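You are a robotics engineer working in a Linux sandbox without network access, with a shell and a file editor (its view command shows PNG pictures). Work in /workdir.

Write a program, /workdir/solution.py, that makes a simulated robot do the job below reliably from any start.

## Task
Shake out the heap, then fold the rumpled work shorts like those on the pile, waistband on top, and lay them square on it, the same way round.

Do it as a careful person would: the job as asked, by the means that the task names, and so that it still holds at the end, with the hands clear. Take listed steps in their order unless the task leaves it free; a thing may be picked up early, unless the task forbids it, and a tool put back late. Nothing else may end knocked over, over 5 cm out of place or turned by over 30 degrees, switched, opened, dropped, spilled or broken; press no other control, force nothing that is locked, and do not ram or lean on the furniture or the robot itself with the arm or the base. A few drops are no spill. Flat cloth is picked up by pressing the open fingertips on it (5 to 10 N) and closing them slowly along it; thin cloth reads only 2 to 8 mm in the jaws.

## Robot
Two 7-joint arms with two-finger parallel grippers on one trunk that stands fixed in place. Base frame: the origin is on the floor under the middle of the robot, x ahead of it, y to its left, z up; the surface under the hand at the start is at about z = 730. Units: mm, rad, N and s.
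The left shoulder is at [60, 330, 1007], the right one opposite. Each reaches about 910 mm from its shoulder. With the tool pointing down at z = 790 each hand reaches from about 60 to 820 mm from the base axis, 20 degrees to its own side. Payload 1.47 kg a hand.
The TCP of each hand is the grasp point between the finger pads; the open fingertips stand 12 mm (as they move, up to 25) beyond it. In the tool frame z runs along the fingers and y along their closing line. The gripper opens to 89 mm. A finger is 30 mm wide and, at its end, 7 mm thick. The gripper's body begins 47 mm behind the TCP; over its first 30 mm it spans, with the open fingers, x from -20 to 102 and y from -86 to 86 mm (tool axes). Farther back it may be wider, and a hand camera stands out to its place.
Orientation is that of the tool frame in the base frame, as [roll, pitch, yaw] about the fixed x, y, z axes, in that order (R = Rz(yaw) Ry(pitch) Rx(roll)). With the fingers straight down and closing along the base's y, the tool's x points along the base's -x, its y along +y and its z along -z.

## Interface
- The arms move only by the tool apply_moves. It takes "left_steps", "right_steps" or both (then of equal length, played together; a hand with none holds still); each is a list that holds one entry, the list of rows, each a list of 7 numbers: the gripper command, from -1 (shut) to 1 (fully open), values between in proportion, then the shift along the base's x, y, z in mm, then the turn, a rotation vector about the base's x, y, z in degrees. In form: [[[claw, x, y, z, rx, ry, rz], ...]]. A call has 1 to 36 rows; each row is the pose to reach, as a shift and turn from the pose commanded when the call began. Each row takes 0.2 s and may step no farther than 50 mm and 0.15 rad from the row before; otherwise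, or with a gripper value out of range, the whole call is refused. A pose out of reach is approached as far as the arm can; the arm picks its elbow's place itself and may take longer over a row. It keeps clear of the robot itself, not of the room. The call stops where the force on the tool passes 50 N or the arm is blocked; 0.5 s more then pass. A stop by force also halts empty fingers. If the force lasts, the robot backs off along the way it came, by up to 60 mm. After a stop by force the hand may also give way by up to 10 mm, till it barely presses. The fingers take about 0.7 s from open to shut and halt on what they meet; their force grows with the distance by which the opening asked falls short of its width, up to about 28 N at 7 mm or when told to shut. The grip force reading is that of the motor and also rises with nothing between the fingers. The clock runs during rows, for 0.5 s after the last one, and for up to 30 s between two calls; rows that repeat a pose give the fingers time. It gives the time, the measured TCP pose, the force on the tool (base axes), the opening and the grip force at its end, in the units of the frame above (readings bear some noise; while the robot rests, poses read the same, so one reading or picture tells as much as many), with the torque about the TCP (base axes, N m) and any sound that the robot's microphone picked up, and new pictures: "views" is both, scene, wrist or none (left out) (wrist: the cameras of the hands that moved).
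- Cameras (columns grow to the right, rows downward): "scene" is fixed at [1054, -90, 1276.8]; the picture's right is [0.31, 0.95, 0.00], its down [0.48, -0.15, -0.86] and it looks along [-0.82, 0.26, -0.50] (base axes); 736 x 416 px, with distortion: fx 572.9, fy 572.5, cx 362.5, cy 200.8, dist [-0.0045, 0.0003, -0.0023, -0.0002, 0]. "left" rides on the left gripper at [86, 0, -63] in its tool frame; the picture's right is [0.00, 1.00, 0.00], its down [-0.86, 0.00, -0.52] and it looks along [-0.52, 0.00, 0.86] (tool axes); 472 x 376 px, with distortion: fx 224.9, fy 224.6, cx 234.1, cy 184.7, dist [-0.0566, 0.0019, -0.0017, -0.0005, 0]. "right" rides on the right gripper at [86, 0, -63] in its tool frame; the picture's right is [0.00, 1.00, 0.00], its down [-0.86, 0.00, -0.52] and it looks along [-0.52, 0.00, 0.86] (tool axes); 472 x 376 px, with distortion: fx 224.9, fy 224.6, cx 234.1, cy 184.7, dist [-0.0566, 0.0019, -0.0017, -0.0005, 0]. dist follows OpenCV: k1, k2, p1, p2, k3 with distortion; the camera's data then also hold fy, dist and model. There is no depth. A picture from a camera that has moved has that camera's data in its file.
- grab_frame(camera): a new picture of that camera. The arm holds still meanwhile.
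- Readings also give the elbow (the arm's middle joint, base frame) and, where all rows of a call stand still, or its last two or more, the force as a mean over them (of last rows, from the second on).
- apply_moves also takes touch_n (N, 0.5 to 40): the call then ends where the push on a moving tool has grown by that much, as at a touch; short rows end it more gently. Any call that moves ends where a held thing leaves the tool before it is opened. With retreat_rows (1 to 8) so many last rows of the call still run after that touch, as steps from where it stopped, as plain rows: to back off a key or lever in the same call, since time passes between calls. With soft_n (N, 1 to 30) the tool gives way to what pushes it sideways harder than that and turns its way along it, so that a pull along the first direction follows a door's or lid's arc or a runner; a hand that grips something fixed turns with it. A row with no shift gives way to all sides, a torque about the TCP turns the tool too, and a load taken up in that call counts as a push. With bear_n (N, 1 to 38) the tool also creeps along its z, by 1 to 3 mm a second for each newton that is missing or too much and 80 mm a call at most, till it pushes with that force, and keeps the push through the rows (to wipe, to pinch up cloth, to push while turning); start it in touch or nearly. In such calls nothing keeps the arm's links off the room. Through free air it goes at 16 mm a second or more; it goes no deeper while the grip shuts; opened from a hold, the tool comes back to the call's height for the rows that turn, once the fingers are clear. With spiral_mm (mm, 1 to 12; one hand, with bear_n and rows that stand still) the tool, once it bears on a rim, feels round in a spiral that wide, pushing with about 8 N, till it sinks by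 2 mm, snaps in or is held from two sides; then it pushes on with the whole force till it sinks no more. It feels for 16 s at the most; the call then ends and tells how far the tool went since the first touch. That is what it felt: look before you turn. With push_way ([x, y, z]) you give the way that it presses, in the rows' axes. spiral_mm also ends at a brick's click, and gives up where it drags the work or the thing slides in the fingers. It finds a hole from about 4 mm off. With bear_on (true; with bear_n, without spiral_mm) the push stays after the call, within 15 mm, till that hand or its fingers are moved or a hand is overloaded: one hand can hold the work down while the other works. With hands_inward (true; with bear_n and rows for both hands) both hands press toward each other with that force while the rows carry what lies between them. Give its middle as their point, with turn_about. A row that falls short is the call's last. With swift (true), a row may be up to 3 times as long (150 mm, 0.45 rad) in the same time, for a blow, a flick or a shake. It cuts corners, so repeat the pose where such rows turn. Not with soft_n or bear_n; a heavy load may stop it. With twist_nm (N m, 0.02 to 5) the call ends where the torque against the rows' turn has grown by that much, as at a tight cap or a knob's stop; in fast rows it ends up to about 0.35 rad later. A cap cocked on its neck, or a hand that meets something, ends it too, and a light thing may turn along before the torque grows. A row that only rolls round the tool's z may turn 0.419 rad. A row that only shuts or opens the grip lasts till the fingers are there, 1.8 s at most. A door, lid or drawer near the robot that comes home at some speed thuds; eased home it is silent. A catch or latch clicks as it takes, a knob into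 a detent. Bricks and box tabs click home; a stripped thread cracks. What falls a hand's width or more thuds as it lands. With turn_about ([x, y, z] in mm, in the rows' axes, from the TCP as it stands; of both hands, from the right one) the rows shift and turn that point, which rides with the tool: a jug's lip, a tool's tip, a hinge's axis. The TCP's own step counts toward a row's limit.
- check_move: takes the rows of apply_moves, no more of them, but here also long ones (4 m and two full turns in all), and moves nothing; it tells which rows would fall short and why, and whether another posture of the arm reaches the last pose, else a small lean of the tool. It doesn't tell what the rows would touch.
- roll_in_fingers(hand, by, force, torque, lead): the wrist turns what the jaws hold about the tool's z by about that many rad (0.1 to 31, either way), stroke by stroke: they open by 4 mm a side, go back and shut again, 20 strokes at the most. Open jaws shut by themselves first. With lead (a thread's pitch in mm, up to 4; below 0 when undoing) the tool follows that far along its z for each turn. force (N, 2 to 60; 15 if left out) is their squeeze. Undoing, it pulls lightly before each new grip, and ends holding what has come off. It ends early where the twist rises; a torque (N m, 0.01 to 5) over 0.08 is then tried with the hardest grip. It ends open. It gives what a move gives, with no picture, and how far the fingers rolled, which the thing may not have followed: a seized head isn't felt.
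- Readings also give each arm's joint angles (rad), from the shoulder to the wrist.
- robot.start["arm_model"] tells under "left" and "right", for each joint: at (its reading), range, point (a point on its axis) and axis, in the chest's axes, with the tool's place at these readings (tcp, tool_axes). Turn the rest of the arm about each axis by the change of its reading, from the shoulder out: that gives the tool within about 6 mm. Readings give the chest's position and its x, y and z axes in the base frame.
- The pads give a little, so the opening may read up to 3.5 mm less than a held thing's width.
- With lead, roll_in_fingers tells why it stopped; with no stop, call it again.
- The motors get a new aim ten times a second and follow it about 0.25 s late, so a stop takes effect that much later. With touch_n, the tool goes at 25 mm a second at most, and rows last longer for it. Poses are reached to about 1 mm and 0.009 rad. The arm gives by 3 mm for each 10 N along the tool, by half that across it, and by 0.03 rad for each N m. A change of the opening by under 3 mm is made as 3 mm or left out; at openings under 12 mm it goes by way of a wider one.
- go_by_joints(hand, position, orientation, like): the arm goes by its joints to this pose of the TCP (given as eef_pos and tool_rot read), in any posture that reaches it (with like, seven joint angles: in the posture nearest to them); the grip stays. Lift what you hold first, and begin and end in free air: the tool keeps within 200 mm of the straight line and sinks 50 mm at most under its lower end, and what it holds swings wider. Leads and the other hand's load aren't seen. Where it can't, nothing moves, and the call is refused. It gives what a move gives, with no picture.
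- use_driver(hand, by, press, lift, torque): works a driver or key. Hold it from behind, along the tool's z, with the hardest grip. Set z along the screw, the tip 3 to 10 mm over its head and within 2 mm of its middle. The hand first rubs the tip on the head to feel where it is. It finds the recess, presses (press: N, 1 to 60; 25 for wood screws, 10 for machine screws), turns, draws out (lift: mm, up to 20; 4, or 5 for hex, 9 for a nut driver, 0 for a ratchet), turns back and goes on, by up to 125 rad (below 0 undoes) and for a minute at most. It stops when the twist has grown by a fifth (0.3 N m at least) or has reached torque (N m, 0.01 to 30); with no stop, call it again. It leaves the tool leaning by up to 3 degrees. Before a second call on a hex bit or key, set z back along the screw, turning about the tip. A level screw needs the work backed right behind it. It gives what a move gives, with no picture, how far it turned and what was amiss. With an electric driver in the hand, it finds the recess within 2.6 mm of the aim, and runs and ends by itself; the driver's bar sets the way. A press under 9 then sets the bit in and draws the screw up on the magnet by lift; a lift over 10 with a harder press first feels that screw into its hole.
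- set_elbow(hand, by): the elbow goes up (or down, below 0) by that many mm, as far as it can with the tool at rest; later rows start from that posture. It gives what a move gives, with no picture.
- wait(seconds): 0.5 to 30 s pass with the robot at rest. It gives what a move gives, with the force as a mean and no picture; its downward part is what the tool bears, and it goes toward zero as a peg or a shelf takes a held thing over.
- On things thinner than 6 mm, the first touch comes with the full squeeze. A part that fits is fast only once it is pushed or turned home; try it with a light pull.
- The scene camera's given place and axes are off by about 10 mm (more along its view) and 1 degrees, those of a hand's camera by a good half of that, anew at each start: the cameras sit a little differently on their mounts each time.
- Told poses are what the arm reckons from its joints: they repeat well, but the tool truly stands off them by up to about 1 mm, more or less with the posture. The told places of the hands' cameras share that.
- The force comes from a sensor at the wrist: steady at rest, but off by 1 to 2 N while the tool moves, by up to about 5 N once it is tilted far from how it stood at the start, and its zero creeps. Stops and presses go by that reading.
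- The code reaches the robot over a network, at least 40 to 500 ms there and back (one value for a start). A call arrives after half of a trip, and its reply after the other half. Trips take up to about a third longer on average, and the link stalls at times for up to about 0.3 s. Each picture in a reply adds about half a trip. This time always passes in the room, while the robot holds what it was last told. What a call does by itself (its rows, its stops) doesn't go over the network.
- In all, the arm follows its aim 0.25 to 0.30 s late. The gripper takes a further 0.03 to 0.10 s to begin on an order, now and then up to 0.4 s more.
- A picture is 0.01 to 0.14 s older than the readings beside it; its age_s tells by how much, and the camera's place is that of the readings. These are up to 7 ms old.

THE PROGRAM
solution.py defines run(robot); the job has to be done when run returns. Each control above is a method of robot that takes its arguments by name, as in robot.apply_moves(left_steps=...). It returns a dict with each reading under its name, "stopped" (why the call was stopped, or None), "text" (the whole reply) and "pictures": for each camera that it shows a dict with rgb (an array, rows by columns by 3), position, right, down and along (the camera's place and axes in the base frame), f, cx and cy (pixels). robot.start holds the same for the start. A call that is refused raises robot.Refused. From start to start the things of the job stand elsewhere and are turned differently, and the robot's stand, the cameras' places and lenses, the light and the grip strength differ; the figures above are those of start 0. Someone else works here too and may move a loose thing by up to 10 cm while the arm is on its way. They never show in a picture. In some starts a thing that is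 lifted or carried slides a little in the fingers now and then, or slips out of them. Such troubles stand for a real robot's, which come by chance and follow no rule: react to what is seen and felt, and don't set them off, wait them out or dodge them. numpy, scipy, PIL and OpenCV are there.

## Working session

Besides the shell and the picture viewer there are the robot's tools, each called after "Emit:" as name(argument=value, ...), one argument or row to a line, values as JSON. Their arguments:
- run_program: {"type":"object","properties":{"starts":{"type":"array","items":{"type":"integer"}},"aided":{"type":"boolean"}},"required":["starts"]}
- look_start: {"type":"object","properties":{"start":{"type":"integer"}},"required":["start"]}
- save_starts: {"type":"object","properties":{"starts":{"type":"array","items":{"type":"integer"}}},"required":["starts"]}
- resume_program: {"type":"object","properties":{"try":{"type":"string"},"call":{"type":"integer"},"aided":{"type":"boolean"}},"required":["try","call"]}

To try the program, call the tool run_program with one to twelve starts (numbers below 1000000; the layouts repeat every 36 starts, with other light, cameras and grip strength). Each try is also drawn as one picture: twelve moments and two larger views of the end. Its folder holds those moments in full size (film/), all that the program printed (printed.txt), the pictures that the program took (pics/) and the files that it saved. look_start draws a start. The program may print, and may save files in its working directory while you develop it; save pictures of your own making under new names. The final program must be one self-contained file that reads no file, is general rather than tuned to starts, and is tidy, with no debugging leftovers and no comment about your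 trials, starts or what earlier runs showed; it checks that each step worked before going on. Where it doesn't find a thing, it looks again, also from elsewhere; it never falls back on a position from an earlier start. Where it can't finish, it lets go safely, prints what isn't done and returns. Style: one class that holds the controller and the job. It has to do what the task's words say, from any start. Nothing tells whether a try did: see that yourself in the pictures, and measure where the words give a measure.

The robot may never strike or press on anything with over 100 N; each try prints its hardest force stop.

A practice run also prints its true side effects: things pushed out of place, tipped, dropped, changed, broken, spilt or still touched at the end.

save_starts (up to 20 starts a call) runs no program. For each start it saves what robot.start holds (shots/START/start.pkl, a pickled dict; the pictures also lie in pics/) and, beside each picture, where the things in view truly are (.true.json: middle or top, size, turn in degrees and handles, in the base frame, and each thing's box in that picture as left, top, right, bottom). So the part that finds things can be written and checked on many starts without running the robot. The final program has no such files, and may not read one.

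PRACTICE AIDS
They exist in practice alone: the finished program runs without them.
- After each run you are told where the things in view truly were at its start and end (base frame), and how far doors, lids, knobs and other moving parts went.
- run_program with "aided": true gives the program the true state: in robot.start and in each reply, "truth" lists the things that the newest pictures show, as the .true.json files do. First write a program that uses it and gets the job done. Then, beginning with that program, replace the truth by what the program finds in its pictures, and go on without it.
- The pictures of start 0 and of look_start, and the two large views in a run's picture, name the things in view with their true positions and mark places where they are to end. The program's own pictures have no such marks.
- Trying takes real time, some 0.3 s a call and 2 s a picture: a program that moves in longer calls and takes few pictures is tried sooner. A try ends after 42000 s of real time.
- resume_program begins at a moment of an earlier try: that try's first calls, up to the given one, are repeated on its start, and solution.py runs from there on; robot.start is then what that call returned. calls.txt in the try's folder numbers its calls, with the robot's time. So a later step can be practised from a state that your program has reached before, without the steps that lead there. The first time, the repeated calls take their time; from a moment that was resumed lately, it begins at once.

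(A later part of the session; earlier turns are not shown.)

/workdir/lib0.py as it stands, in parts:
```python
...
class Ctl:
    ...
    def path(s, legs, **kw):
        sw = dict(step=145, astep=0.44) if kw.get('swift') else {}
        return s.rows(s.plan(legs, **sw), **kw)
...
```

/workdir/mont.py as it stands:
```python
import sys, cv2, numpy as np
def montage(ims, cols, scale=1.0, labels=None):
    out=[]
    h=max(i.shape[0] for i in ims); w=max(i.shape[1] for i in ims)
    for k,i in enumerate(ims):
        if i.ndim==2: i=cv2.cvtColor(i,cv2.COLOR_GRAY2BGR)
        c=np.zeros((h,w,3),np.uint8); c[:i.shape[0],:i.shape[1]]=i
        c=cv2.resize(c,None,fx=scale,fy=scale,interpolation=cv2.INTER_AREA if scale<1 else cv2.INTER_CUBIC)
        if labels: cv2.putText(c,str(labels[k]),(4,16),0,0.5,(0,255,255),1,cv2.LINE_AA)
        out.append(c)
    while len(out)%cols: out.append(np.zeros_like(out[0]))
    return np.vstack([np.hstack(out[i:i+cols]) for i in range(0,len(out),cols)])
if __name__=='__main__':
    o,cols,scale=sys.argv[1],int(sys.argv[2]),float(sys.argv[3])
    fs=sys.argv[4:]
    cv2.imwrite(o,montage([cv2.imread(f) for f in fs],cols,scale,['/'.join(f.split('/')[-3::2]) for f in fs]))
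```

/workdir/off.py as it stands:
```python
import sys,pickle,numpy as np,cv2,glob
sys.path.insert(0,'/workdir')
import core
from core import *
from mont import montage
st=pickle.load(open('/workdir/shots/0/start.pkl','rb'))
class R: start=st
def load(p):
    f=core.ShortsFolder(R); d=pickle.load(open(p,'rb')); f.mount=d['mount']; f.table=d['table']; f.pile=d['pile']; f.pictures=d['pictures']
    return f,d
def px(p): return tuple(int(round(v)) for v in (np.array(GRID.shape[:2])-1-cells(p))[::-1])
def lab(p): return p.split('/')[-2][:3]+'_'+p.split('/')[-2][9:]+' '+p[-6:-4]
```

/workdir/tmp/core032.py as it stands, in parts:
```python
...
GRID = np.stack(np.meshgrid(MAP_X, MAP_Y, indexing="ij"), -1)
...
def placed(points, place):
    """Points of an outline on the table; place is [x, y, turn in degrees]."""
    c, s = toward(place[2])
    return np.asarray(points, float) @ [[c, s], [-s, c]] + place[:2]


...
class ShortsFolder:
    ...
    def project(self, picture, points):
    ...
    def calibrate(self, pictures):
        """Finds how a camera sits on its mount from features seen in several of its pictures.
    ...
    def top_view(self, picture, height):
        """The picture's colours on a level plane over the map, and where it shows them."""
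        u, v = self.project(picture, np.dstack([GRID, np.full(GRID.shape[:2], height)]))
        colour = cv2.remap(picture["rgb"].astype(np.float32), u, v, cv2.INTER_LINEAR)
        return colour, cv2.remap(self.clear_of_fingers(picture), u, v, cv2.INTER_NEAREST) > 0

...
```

Emit:
run_program(
  starts=[220,221,222,223,224,225,226,227,228,229,230,231],
  aided=false,
)

```text
start 220: the program ran to its end; ended at 595 s after 231 calls; force stops 0; side effects: none; picture: runs/032_start220/film.png
truly, at the start (base frame, mm): blue work shorts middle [544.0, 224.0, 763.0], its own corners (two of the hem, then the upper outer ends) [[494.0, 234.0, 731.0], [499.0, 115.0, 731.0], [607.0, 102.0, 733.0], [634.0, 252.0, 733.0]], the middle of its top edge [562.0, 147.0, 731.0], 18% lying open
truly, at the end (base frame, mm): blue work shorts middle [563.0, 690.0, 784.0], its own corners (two of the hem, then the upper outer ends) [[661.0, 531.0, 784.0], [630.0, 548.0, 782.0], [712.0, 701.0, 802.0], [715.0, 677.0, 783.0]], the middle of its top edge [686.0, 846.0, 775.0], 32% lying open; folded blue work shorts middle [584.0, 671.0, 766.0], turned -78.0 degrees; folded blue work shorts middle [579.0, 676.0, 750.0], turned -81.0 degrees; clothes board middle [587.0, 677.0, 736.0], turned -80.0 degrees

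start 221: the program ran to its end; ended at 1191 s after 449 calls; force stops 0; side effects: none; picture: runs/032_start221/film.png
truly, at the start (base frame, mm): blue work shorts middle [545.0, 196.0, 763.0], its own corners (two of the hem, then the upper outer ends) [[596.0, 187.0, 731.0], [591.0, 305.0, 731.0], [482.0, 318.0, 733.0], [456.0, 169.0, 733.0]], the middle of its top edge [528.0, 274.0, 731.0], 18% lying open; folded blue work shorts middle [486.0, 564.0, 766.0], turned -83.0 degrees; folded blue work shorts middle [479.0, 567.0, 750.0], turned -85.0 degrees; clothes board middle [489.0, 570.0, 736.0], turned -84.0 degrees
truly, at the end (base frame, mm): blue work shorts middle [463.0, 577.0, 785.0], its own corners (two of the hem, then the upper outer ends) [[495.0, 415.0, 776.0], [518.0, 398.0, 784.0], [591.0, 524.0, 773.0], [600.0, 565.0, 787.0]], the middle of its top edge [581.0, 710.0, 775.0], 30% lying open; folded blue work shorts middle [463.0, 562.0, 766.0], turned -87.0 degrees; folded blue work shorts middle [461.0, 562.0, 750.0], turned -89.0 degrees; clothes board middle [472.0, 568.0, 736.0], turned -88.0 degrees

start 222: the program ran to its end; ended at 918 s after 361 calls; force stops 0; side effects: none; picture: runs/032_start222/film.png
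truly, at the start (base frame, mm): blue work shorts middle [544.0, 224.0, 763.0], its own corners (two of the hem, then the upper outer ends) [[494.0, 234.0, 731.0], [499.0, 115.0, 731.0], [607.0, 102.0, 733.0], [634.0, 252.0, 733.0]], the middle of its top edge [562.0, 147.0, 731.0], 18% lying open; folded blue work shorts middle [571.0, 609.0, 766.0], turned -70.0 degrees; folded blue work shorts middle [558.0, 619.0, 750.0], turned -73.0 degrees; clothes board middle [572.0, 616.0, 736.0], turned -72.0 degrees
truly, at the end (base frame, mm): blue work shorts middle [557.0, 625.0, 785.0], its own corners (two of the hem, then the upper outer ends) [[651.0, 471.0, 788.0], [622.0, 483.0, 777.0], [690.0, 633.0, 783.0], [691.0, 615.0, 761.0]], the middle of its top edge [670.0, 772.0, 762.0], 29% lying open; folded blue work shorts middle [531.0, 607.0, 766.0], turned -75.0 degrees; folded blue work shorts middle [550.0, 623.0, 750.0], turned -75.0 degrees; clothes board middle [562.0, 621.0, 736.0], turned -74.0 degrees

start 223: the program ran to its end; ended at 1499 s after 505 calls; force stops 1, the hardest at 50 N; side effects: none; picture: runs/032_start223/film.png
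truly, at the start (base frame, mm): blue work shorts middle [545.0, 196.0, 763.0], its own corners (two of the hem, then the upper outer ends) [[596.0, 187.0, 731.0], [591.0, 305.0, 731.0], [482.0, 318.0, 733.0], [456.0, 169.0, 733.0]], the middle of its top edge [528.0, 274.0, 731.0], 18% lying open; folded blue work shorts middle [521.0, 681.0, 766.0], turned -109.0 degrees; folded blue work shorts middle [525.0, 694.0, 750.0], turned -111.0 degrees; clothes board middle [527.0, 685.0, 736.0], turned -110.0 degrees
truly, at the end (base frame, mm): blue work shorts middle [508.0, 200.0, 738.0], its own corners (two of the hem, then the upper outer ends) [[282.0, -28.0, 731.0], [270.0, 482.0, 748.0], [740.0, 364.0, 748.0], [704.0, 18.0, 737.0]], the middle of its top edge [730.0, 182.0, 742.0], 75% lying open; folded blue work shorts middle [537.0, 677.0, 766.0], turned -108.0 degrees; folded blue work shorts middle [540.0, 690.0, 750.0], turned -111.0 degrees; clothes board middle [542.0, 681.0, 736.0], turned -109.0 degrees
Not done: the shorts could not be folded neatly

start 224: the program ran to its end; ended at 360 s after 136 calls; force stops 0; side effects: none; picture: runs/032_start224/film.png
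truly, at the start (base frame, mm): blue work shorts middle [545.0, 196.0, 763.0], its own corners (two of the hem, then the upper outer ends) [[596.0, 187.0, 731.0], [591.0, 305.0, 731.0], [482.0, 318.0, 733.0], [456.0, 169.0, 733.0]], the middle of its top edge [528.0, 274.0, 731.0], 18% lying open
truly, at the end (base frame, mm): blue work shorts middle [496.0, 705.0, 784.0], its own corners (two of the hem, then the upper outer ends) [[535.0, 534.0, 791.0], [508.0, 533.0, 785.0], [642.0, 667.0, 802.0], [641.0, 651.0, 785.0]], the middle of its top edge [660.0, 829.0, 781.0], 31% lying open; folded blue work shorts middle [508.0, 686.0, 766.0], turned -97.0 degrees; folded blue work shorts middle [502.0, 693.0, 750.0], turned -99.0 degrees; clothes board middle [513.0, 690.0, 736.0], turned -98.0 degrees

start 225: the program ran to its end; ended at 1139 s after 443 calls; force stops 0; side effects: none; picture: runs/032_start225/film.png
truly, at the start (base frame, mm): blue work shorts middle [534.0, 217.0, 763.0], its own corners (two of the hem, then the upper outer ends) [[511.0, 264.0, 731.0], [502.0, 151.0, 731.0], [501.0, 157.0, 761.0], [477.0, 222.0, 732.0]], the middle of its top edge [554.0, 129.0, 782.0], 20% lying open; folded blue work shorts middle [597.0, 687.0, 766.0], turned -84.0 degrees; clothes board middle [601.0, 693.0, 736.0], turned -85.0 degrees; folded blue work shorts middle [591.0, 689.0, 750.0], turned -86.0 degrees
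truly, at the end (base frame, mm): blue work shorts middle [575.0, 715.0, 785.0], its own corners (two of the hem, then the upper outer ends) [[653.0, 549.0, 789.0], [615.0, 569.0, 775.0], [735.0, 709.0, 787.0], [737.0, 687.0, 795.0]], the middle of its top edge [711.0, 854.0, 774.0], 32% lying open; folded blue work shorts middle [594.0, 692.0, 766.0], turned -83.0 degrees; folded blue work shorts middle [587.0, 695.0, 750.0], turned -86.0 degrees; clothes board middle [597.0, 698.0, 736.0], turned -84.0 degrees

start 226: the program ran to its end; ended at 1666 s after 531 calls; force stops 0; side effects: none; picture: runs/032_start226/film.png
truly, at the start (base frame, mm): blue work shorts middle [534.0, 217.0, 763.0], its own corners (two of the hem, then the upper outer ends) [[511.0, 264.0, 731.0], [502.0, 151.0, 731.0], [501.0, 157.0, 761.0], [477.0, 222.0, 732.0]], the middle of its top edge [554.0, 129.0, 782.0], 20% lying open; folded blue work shorts middle [516.0, 607.0, 766.0], turned -90.0 degrees; folded blue work shorts middle [508.0, 605.0, 750.0], turned -92.0 degrees; clothes board middle [520.0, 612.0, 736.0], turned -91.0 degrees
truly, at the end (base frame, mm): blue work shorts middle [494.0, 616.0, 784.0], its own corners (two of the hem, then the upper outer ends) [[548.0, 441.0, 764.0], [517.0, 462.0, 779.0], [643.0, 593.0, 800.0], [642.0, 569.0, 788.0]], the middle of its top edge [655.0, 736.0, 769.0], 33% lying open; folded blue work shorts middle [512.0, 608.0, 766.0], turned -89.0 degrees; folded blue work shorts middle [504.0, 605.0, 750.0], turned -92.0 degrees; clothes board middle [516.0, 613.0, 736.0], turned -90.0 degrees

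start 227: the program ran to its end; ended at 415 s after 165 calls; force stops 0; side effects: none; picture: runs/032_start227/film.png
truly, at the start (base frame, mm): blue work shorts middle [544.0, 224.0, 763.0], its own corners (two of the hem, then the upper outer ends) [[494.0, 234.0, 731.0], [499.0, 115.0, 731.0], [607.0, 102.0, 733.0], [634.0, 252.0, 733.0]], the middle of its top edge [562.0, 147.0, 731.0], 18% lying open; folded blue work shorts middle [491.0, 562.0, 766.0], turned -89.0 degrees; folded blue work shorts middle [483.0, 559.0, 750.0], turned -92.0 degrees; clothes board middle [495.0, 567.0, 736.0], turned -90.0 degrees
truly, at the end (base frame, mm): blue work shorts middle [467.0, 569.0, 784.0], its own corners (two of the hem, then the upper outer ends) [[514.0, 392.0, 765.0], [490.0, 421.0, 782.0], [621.0, 543.0, 796.0], [627.0, 524.0, 784.0]], the middle of its top edge [622.0, 701.0, 777.0], 33% lying open; folded blue work shorts middle [489.0, 557.0, 766.0], turned -89.0 degrees; folded blue work shorts middle [481.0, 555.0, 750.0], turned -92.0 degrees; clothes board middle [493.0, 563.0, 736.0], turned -91.0 degrees

start 228: the program ran to its end; ended at 964 s after 370 calls; force stops 0; side effects: none; picture: runs/032_start228/film.png
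truly, at the start (base frame, mm): blue work shorts middle [545.0, 224.0, 763.0], its own corners (two of the hem, then the upper outer ends) [[494.0, 233.0, 731.0], [499.0, 115.0, 731.0], [608.0, 102.0, 733.0], [634.0, 251.0, 733.0]], the middle of its top edge [562.0, 147.0, 731.0], 18% lying open
truly, at the end (base frame, mm): blue work shorts middle [472.0, 660.0, 785.0], its own corners (two of the hem, then the upper outer ends) [[486.0, 533.0, 775.0], [512.0, 472.0, 778.0], [602.0, 602.0, 782.0], [603.0, 633.0, 798.0]], the middle of its top edge [618.0, 775.0, 776.0], 31% lying open; folded blue work shorts middle [475.0, 642.0, 766.0], turned -95.0 degrees; folded blue work shorts middle [471.0, 645.0, 750.0], turned -96.0 degrees; clothes board middle [484.0, 647.0, 736.0], turned -95.0 degrees

start 229: the program ran to its end; ended at 801 s after 314 calls; force stops 0; side effects: none; picture: runs/032_start229/film.png
truly, at the start (base frame, mm): blue work shorts middle [545.0, 224.0, 763.0], its own corners (two of the hem, then the upper outer ends) [[494.0, 233.0, 731.0], [499.0, 115.0, 731.0], [608.0, 102.0, 733.0], [634.0, 251.0, 733.0]], the middle of its top edge [562.0, 147.0, 731.0], 18% lying open; folded blue work shorts middle [541.0, 641.0, 766.0], turned -97.0 degrees; folded blue work shorts middle [535.0, 648.0, 750.0], turned -99.0 degrees; clothes board middle [546.0, 646.0, 736.0], turned -98.0 degrees
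truly, at the end (base frame, mm): blue work shorts middle [526.0, 662.0, 785.0], its own corners (two of the hem, then the upper outer ends) [[534.0, 499.0, 775.0], [576.0, 489.0, 787.0], [655.0, 585.0, 785.0], [668.0, 627.0, 794.0]], the middle of its top edge [685.0, 760.0, 776.0], 31% lying open; folded blue work shorts middle [537.0, 639.0, 766.0], turned -96.0 degrees; folded blue work shorts middle [530.0, 646.0, 750.0], turned -98.0 degrees; clothes board middle [541.0, 644.0, 736.0], turned -97.0 degrees

start 230: the program ran to its end; ended at 667 s after 251 calls; force stops 0; side effects: none; picture: runs/032_start230/film.png
truly, at the start (base frame, mm): blue work shorts middle [544.0, 224.0, 763.0], its own corners (two of the hem, then the upper outer ends) [[494.0, 234.0, 731.0], [499.0, 115.0, 731.0], [607.0, 102.0, 733.0], [634.0, 252.0, 733.0]], the middle of its top edge [562.0, 147.0, 731.0], 18% lying open; folded blue work shorts middle [589.0, 586.0, 766.0], turned -73.0 degrees; folded blue work shorts middle [580.0, 594.0, 750.0], turned -76.0 degrees; clothes board middle [591.0, 592.0, 736.0], turned -75.0 degrees
truly, at the end (base frame, mm): blue work shorts middle [565.0, 608.0, 785.0], its own corners (two of the hem, then the upper outer ends) [[662.0, 439.0, 770.0], [638.0, 473.0, 784.0], [707.0, 612.0, 798.0], [724.0, 602.0, 785.0]], the middle of its top edge [679.0, 768.0, 776.0], 32% lying open; folded blue work shorts middle [578.0, 588.0, 766.0], turned -77.0 degrees; folded blue work shorts middle [572.0, 594.0, 750.0], turned -80.0 degrees; clothes board middle [580.0, 594.0, 736.0], turned -78.0 degrees

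start 231: the program ran to its end; ended at 1456 s after 499 calls; force stops 1, the hardest at 50 N; side effects: none; picture: runs/032_start231/film.png
truly, at the start (base frame, mm): blue work shorts middle [544.0, 224.0, 763.0], its own corners (two of the hem, then the upper outer ends) [[494.0, 234.0, 731.0], [499.0, 115.0, 731.0], [607.0, 102.0, 733.0], [634.0, 252.0, 733.0]], the middle of its top edge [562.0, 147.0, 731.0], 18% lying open; folded blue work shorts middle [572.0, 633.0, 766.0], turned -77.0 degrees; folded blue work shorts middle [565.0, 639.0, 750.0], turned -79.0 degrees; clothes board middle [574.0, 639.0, 736.0], turned -78.0 degrees
truly, at the end (base frame, mm): blue work shorts middle [532.0, 671.0, 788.0], its own corners (two of the hem, then the upper outer ends) [[587.0, 576.0, 775.0], [614.0, 533.0, 775.0], [684.0, 639.0, 782.0], [672.0, 687.0, 812.0]], the middle of its top edge [632.0, 814.0, 771.0], 29% lying open; folded blue work shorts middle [553.0, 634.0, 766.0], turned -78.0 degrees; folded blue work shorts middle [551.0, 639.0, 750.0], turned -81.0 degrees; clothes board middle [559.0, 640.0, 736.0], turned -80.0 degrees
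Not done: the shorts lie on the pile, but not neatly
```

```bash
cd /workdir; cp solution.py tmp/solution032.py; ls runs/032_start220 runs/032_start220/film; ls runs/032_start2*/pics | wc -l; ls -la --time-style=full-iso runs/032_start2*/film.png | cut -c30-
```

```text
runs/032_start220:
calls.txt
film
film.png
pics
printed.txt
solution.py

runs/032_start220/film:
00_0s.png
01_30s.png
02_53s.png
03_81s.png
04_111s.png
05_145s.png
06_199s.png
07_247s.png
08_312s.png
09_393s.png
10_490s.png
11_595s.png
1727
577 1970-01-01 00:00:00.000000000 +0000 runs/032_start220/film.png
135 1970-01-01 00:00:00.000000000 +0000 runs/032_start221/film.png
312 1970-01-01 00:00:00.000000000 +0000 runs/032_start222/film.png
028 1970-01-01 00:00:00.000000000 +0000 runs/032_start223/film.png
184 1970-01-01 00:00:00.000000000 +0000 runs/032_start224/film.png
159 1970-01-01 00:00:00.000000000 +0000 runs/032_start225/film.png
623 1970-01-01 00:00:00.000000000 +0000 runs/032_start226/film.png
070 1970-01-01 00:00:00.000000000 +0000 runs/032_start227/film.png
386 1970-01-01 00:00:00.000000000 +0000 runs/032_start228/film.png
346 1970-01-01 00:00:00.000000000 +0000 runs/032_start229/film.png
138 1970-01-01 00:00:00.000000000 +0000 runs/032_start230/film.png
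924 1970-01-01 00:00:00.000000000 +0000 runs/032_start231/film.png
```

```bash
cd /workdir && cat > tmp/res032.py <<'E'
R={220:([563,690],[[661,531,784],[630,548,782],[712,701,802],[715,677,783],[686,846,775]],(584,671,-78),(579,676,-81)),
221:([463,577],[[495,415,776],[518,398,784],[591,524,773],[600,565,787],[581,710,775]],(463,562,-87),(461,562,-89)),
222:([557,625],[[651,471,788],[622,483,777],[690,633,783],[691,615,761],[670,772,762]],(531,607,-75),(550,623,-75)),
224:([496,705],[[535,534,791],[508,533,785],[642,667,802],[641,651,785],[660,829,781]],(508,686,-97),(502,693,-99)),
225:([575,715],[[653,549,789],[615,569,775],[735,709,787],[737,687,795],[711,854,774]],(594,692,-83),(587,695,-86)),
226:([494,616],[[548,441,764],[517,462,779],[643,593,800],[642,569,788],[655,736,769]],(512,608,-89),(504,605,-92)),
227:([467,569],[[514,392,765],[490,421,782],[621,543,796],[627,524,784],[622,701,777]],(489,557,-89),(481,555,-92)),
228:([472,660],[[486,533,775],[512,472,778],[602,602,782],[603,633,798],[618,775,776]],(475,642,-95),(471,645,-96)),
229:([526,662],[[534,499,775],[576,489,787],[655,585,785],[668,627,794],[685,760,776]],(537,639,-96),(530,646,-98)),
230:([565,608],[[662,439,770],[638,473,784],[707,612,798],[724,602,785],[679,768,776]],(578,588,-77),(572,594,-80)),
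231:([532,671],[[587,576,775],[614,533,775],[684,639,782],[672,687,812],[632,814,771]],(553,634,-78),(551,639,-81))}
if __name__=='__main__':
    import sys; sys.path.insert(0,'/workdir')
    import numpy as np
    from core import placed
    for k,(c,P,top,low) in R.items():
        P=np.array(P,float); L=placed(P[:,:2]-top[:2],[0,0,-(top[2]+90)])
        print(k,'mid',placed(np.subtract(c,top[:2]),[0,0,-(top[2]+90)]).round(),'H',L[0].round(),L[1].round(),'W',L[2].round(),L[3].round(),'neck',L[4].round(),'z',(P[:,2]-774).astype(int),'| right out %.0f far out %.0f'%(-158.5-L[:,1].min(),L[:,0].max()-139),'lower',placed(np.subtract(low[:2],top[:2]),[0,0,-(top[2]+90)]).round())
E
python tmp/res032.py
cat > tmp/replay.py <<'E'
"""rebuilds mounts, surveys and pile views of an unaided try from its pictures"""
import sys,json; sys.path.insert(0,'/workdir')
from off import *
def pic(p):
    d=json.load(open(p[:-3]+'json')); d={k:(np.array(v,float) if isinstance(v,list) else v) for k,v in d.items()}
    d['rgb']=cv2.imread(p)[...,::-1].copy(); d['hand']='left'; d['n']=int(p.split('/')[-1][:3]); return d
def rebuild(d):
    f=core.ShortsFolder(R); P=[pic(p) for p in sorted(glob.glob(d+'/pics/*_left.png'))][1:]
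    f.calibrate(P[:5]); ev=[]
    for a,b in zip(P[5:],P[6:]):
        if abs(a['position'][2]-1180)<12 and abs(b['position'][2]-1180)<12 and np.linalg.norm(b['position'][:2]-a['position'][:2]-(110,-100))<15: ev.append(('pile',[a,b]))
        elif np.linalg.norm(a['position']-(620,180,1230))<15: ev.append(('survey',[a,b]))
    return f,ev
def top(f,pictures,h):
    tot=np.zeros(GRID.shape[:2]+(3,)); W=np.zeros(GRID.shape[:2])
    for p in pictures:
        c,sh=f.top_view(p,h); w=sh*(1e-12+ndimage.distance_transform_edt(sh)**3); tot+=c*w[...,None]; W+=w
    return np.ascontiguousarray(np.clip(tot/np.maximum(W,1e-13)[...,None]*1.35,0,255).astype('u1')[::-1,::-1,::-1])
def pile_view(f,pictures,pile):
    U,V=np.meshgrid(np.arange(200,-200,-2.),np.arange(220,-200,-2.),indexing='ij')
    P=placed(np.dstack([U,V]),pile); P=np.dstack([P,np.full(U.shape,f.table+44+16)])
    u,v=f.project(pictures[0],P); im=cv2.remap(pictures[0]['rgb'].astype('f4'),u,v,cv2.INTER_CUBIC)
    g=np.median(im[60:140,60:110]); return np.ascontiguousarray(np.clip((im-g)*2.2+130,0,255).astype('u1')[...,::-1])
E
python - <<'E'
import sys; sys.path[:0]=['/workdir','/workdir/tmp']
from replay import *
import res032
ims=[];labs=[];ALL={}
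for k in range(220,232):
    f,ev=rebuild('runs/032_start%d'%k); ALL[k]=(f.mount,ev)
    if k not in res032.R: continue
    t=res032.R[k][2]; pile=np.array([t[0],t[1],t[2]+90.])
    im=pile_view(f,[e for e in ev if e[0]=='pile'][-1][1],pile)
    box=np.array([(139,158.5),(139,-158.5),(-139,-158.5),(-139,158.5)])
    cv2.polylines(im,[np.round((np.array([220,200])-box[:,::-1])/2).astype(int)],True,(0,255,255),1)
    ims.append(im); labs.append(str(k))
pickle.dump(ALL,open('tmp/all032.pkl','wb'))
cv2.imwrite('tmp/a.png',montage(ims,4,1.8,labs))
E
```

```text
220 mid [-17.  23.] H [  46. -153.] [  19. -130.] W [131.   3.] [129. -21.] neck [136. 150.] z [10  8 28  9  1] | right out -6 far out -3 lower [-4.  6.]
221 mid [ 1. 15.] H [  24. -148.] [  46. -167.] W [126. -45.] [137.  -4.] neck [126. 142.] z [ 2 10 -1 13  1] | right out 8 far out -2 lower [-2.  0.]
222 mid [30. 11.] H [  81. -162.] [  56. -143.] W [160. -16.] [157. -34.] neck [177. 123.] z [ 14   3   9 -13 -12] | right out 4 far out 38 lower [22. 11.]
224 mid [-14.  17.] H [  45. -148.] [  19. -152.] W [135.  -3.] [136. -19.] neck [133. 160.] z [17 11 28 11  7] | right out -7 far out -3 lower [-7.  6.]
225 mid [-16.  25.] H [  41. -149.] [   6. -125.] W [142.  -0.] [141. -22.] neck [136. 147.] z [15  1 13 21  0] | right out -9 far out 3 lower [-7.  4.]
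226 mid [-18.   8.] H [  33. -168.] [   2. -146.] W [131. -17.] [129. -41.] neck [145. 125.] z [-10   5  26  14  -5] | right out 9 far out 6 lower [-8. -3.]
227 mid [-22.  12.] H [  22. -165.] [  -1. -136.] W [132. -16.] [137. -35.] neck [135. 142.] z [-9  8 22 10  3] | right out 7 far out -2 lower [-8. -2.]
228 mid [-5. 18.] H [  20. -108.] [  52. -166.] W [130. -29.] [128.   2.] neck [131. 145.] z [ 1  4  8 24  2] | right out 8 far out -8 lower [-4.  3.]
229 mid [-13.  22.] H [  12. -140.] [  54. -145.] W [123. -41.] [132.   2.] neck [135. 136.] z [ 1 13 11 20  2] | right out -13 far out -4 lower [-8.  6.]
230 mid [-8. 22.] H [  48. -164.] [  33. -126.] W [131.  -6.] [145. -19.] neck [139. 153.] z [-4 10 24 11  2] | right out 6 far out 6 lower [-4.  7.]
231 mid [-13.  41.] H [ 21. -64.] [  39. -111.] W [129. -22.] [127.  27.] neck [115. 160.] z [ 1  1  8 38 -3] | right out -47 far out -10 lower [-1.  5.]
```

View /workdir/tmp/a.png

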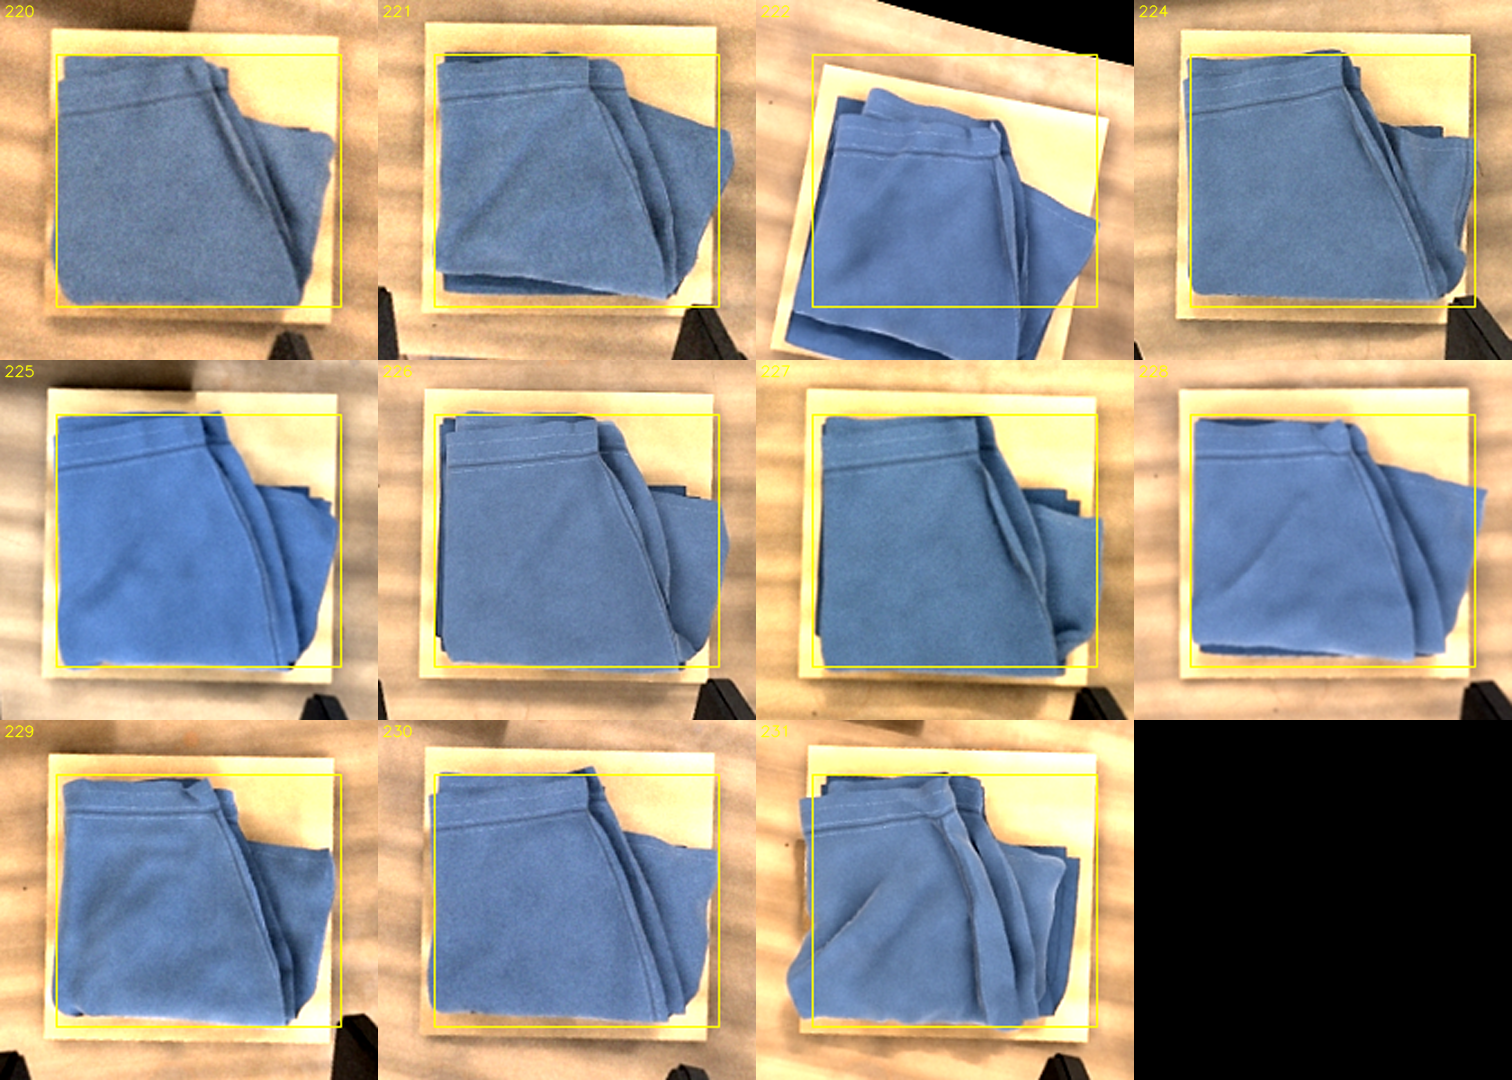

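```bash
cd /workdir && cat > tmp/story.py <<'E'
import sys; sys.path[:0]=['/workdir','/workdir/tmp']
from replay import *
ALL=pickle.load(open('tmp/all032.pkl','rb'))
ims=[];labs=[]
for k in map(int,sys.argv[1:]):
    f=core.ShortsFolder(R); f.mount,ev=ALL[k]; prev=None; lastkind=None
    for i,(kind,P) in enumerate(ev):
        if kind=='survey':
            im=top(f,P,736)[90:,215:]
            small=cv2.resize(im,(40,40),interpolation=cv2.INTER_AREA).astype(float)[:,12:]
            if prev is not None and abs(small-prev).mean()<1.6: lastkind=kind; gapn=P[0]['n']; continue
            prev=small; ims.append(im); labs.append('%d %d'%(k,P[0]['n'])); gapn=P[0]['n']
        elif i>1 and ev[i-1][0]=='pile' and ev[i-2][0]=='survey' and P[0]['n']-ev[i-1][1][0]['n']>22:
            im=top(f,P,790)[110:,75:]; im=im[:ims[-1].shape[0],:ims[-1].shape[1]]
            pad=np.zeros_like(ims[-1]); pad[:im.shape[0],:im.shape[1]]=im
            ims.append(pad); labs.append('%d %d DRAPE'%(k,P[0]['n']))
cv2.imwrite('tmp/a.png',montage(ims,11,0.37,labs)); print(len(ims))
E
python tmp/story.py 223 231 226
```

```text
86
```

View /workdir/tmp/a.png

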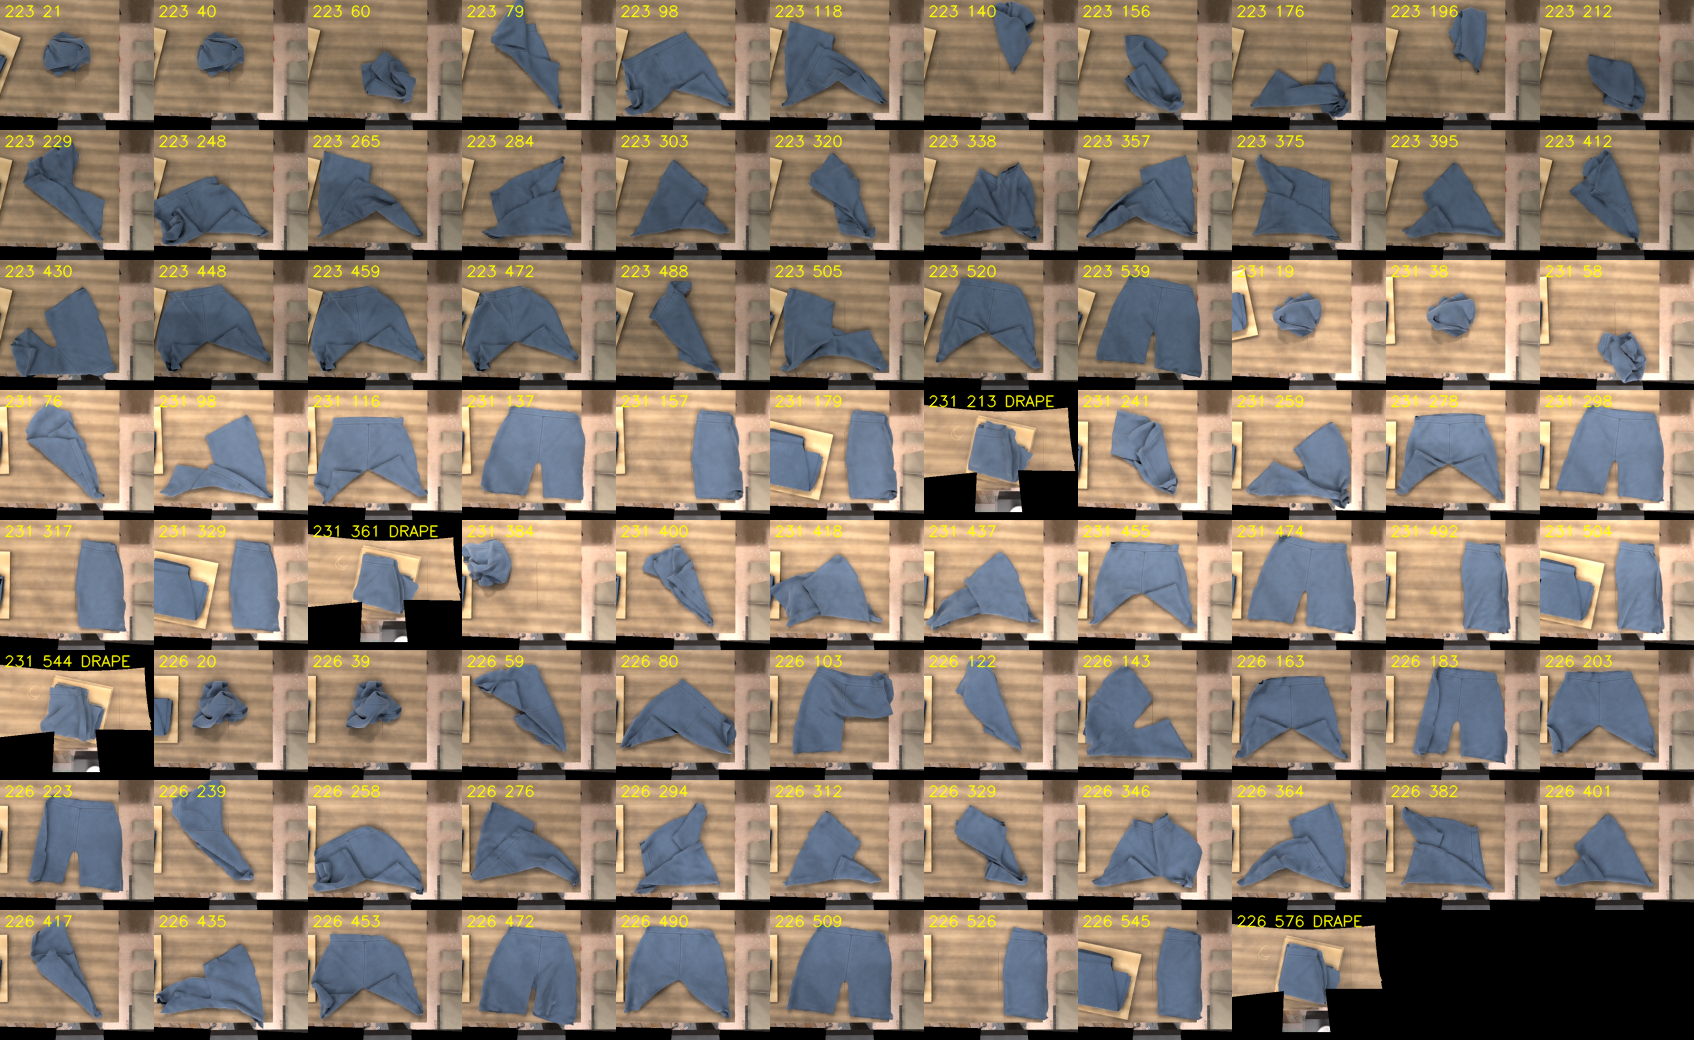

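```bash
cd /workdir && python tmp/story.py 221 222 225 228 229 230 220
```

```text
128
```

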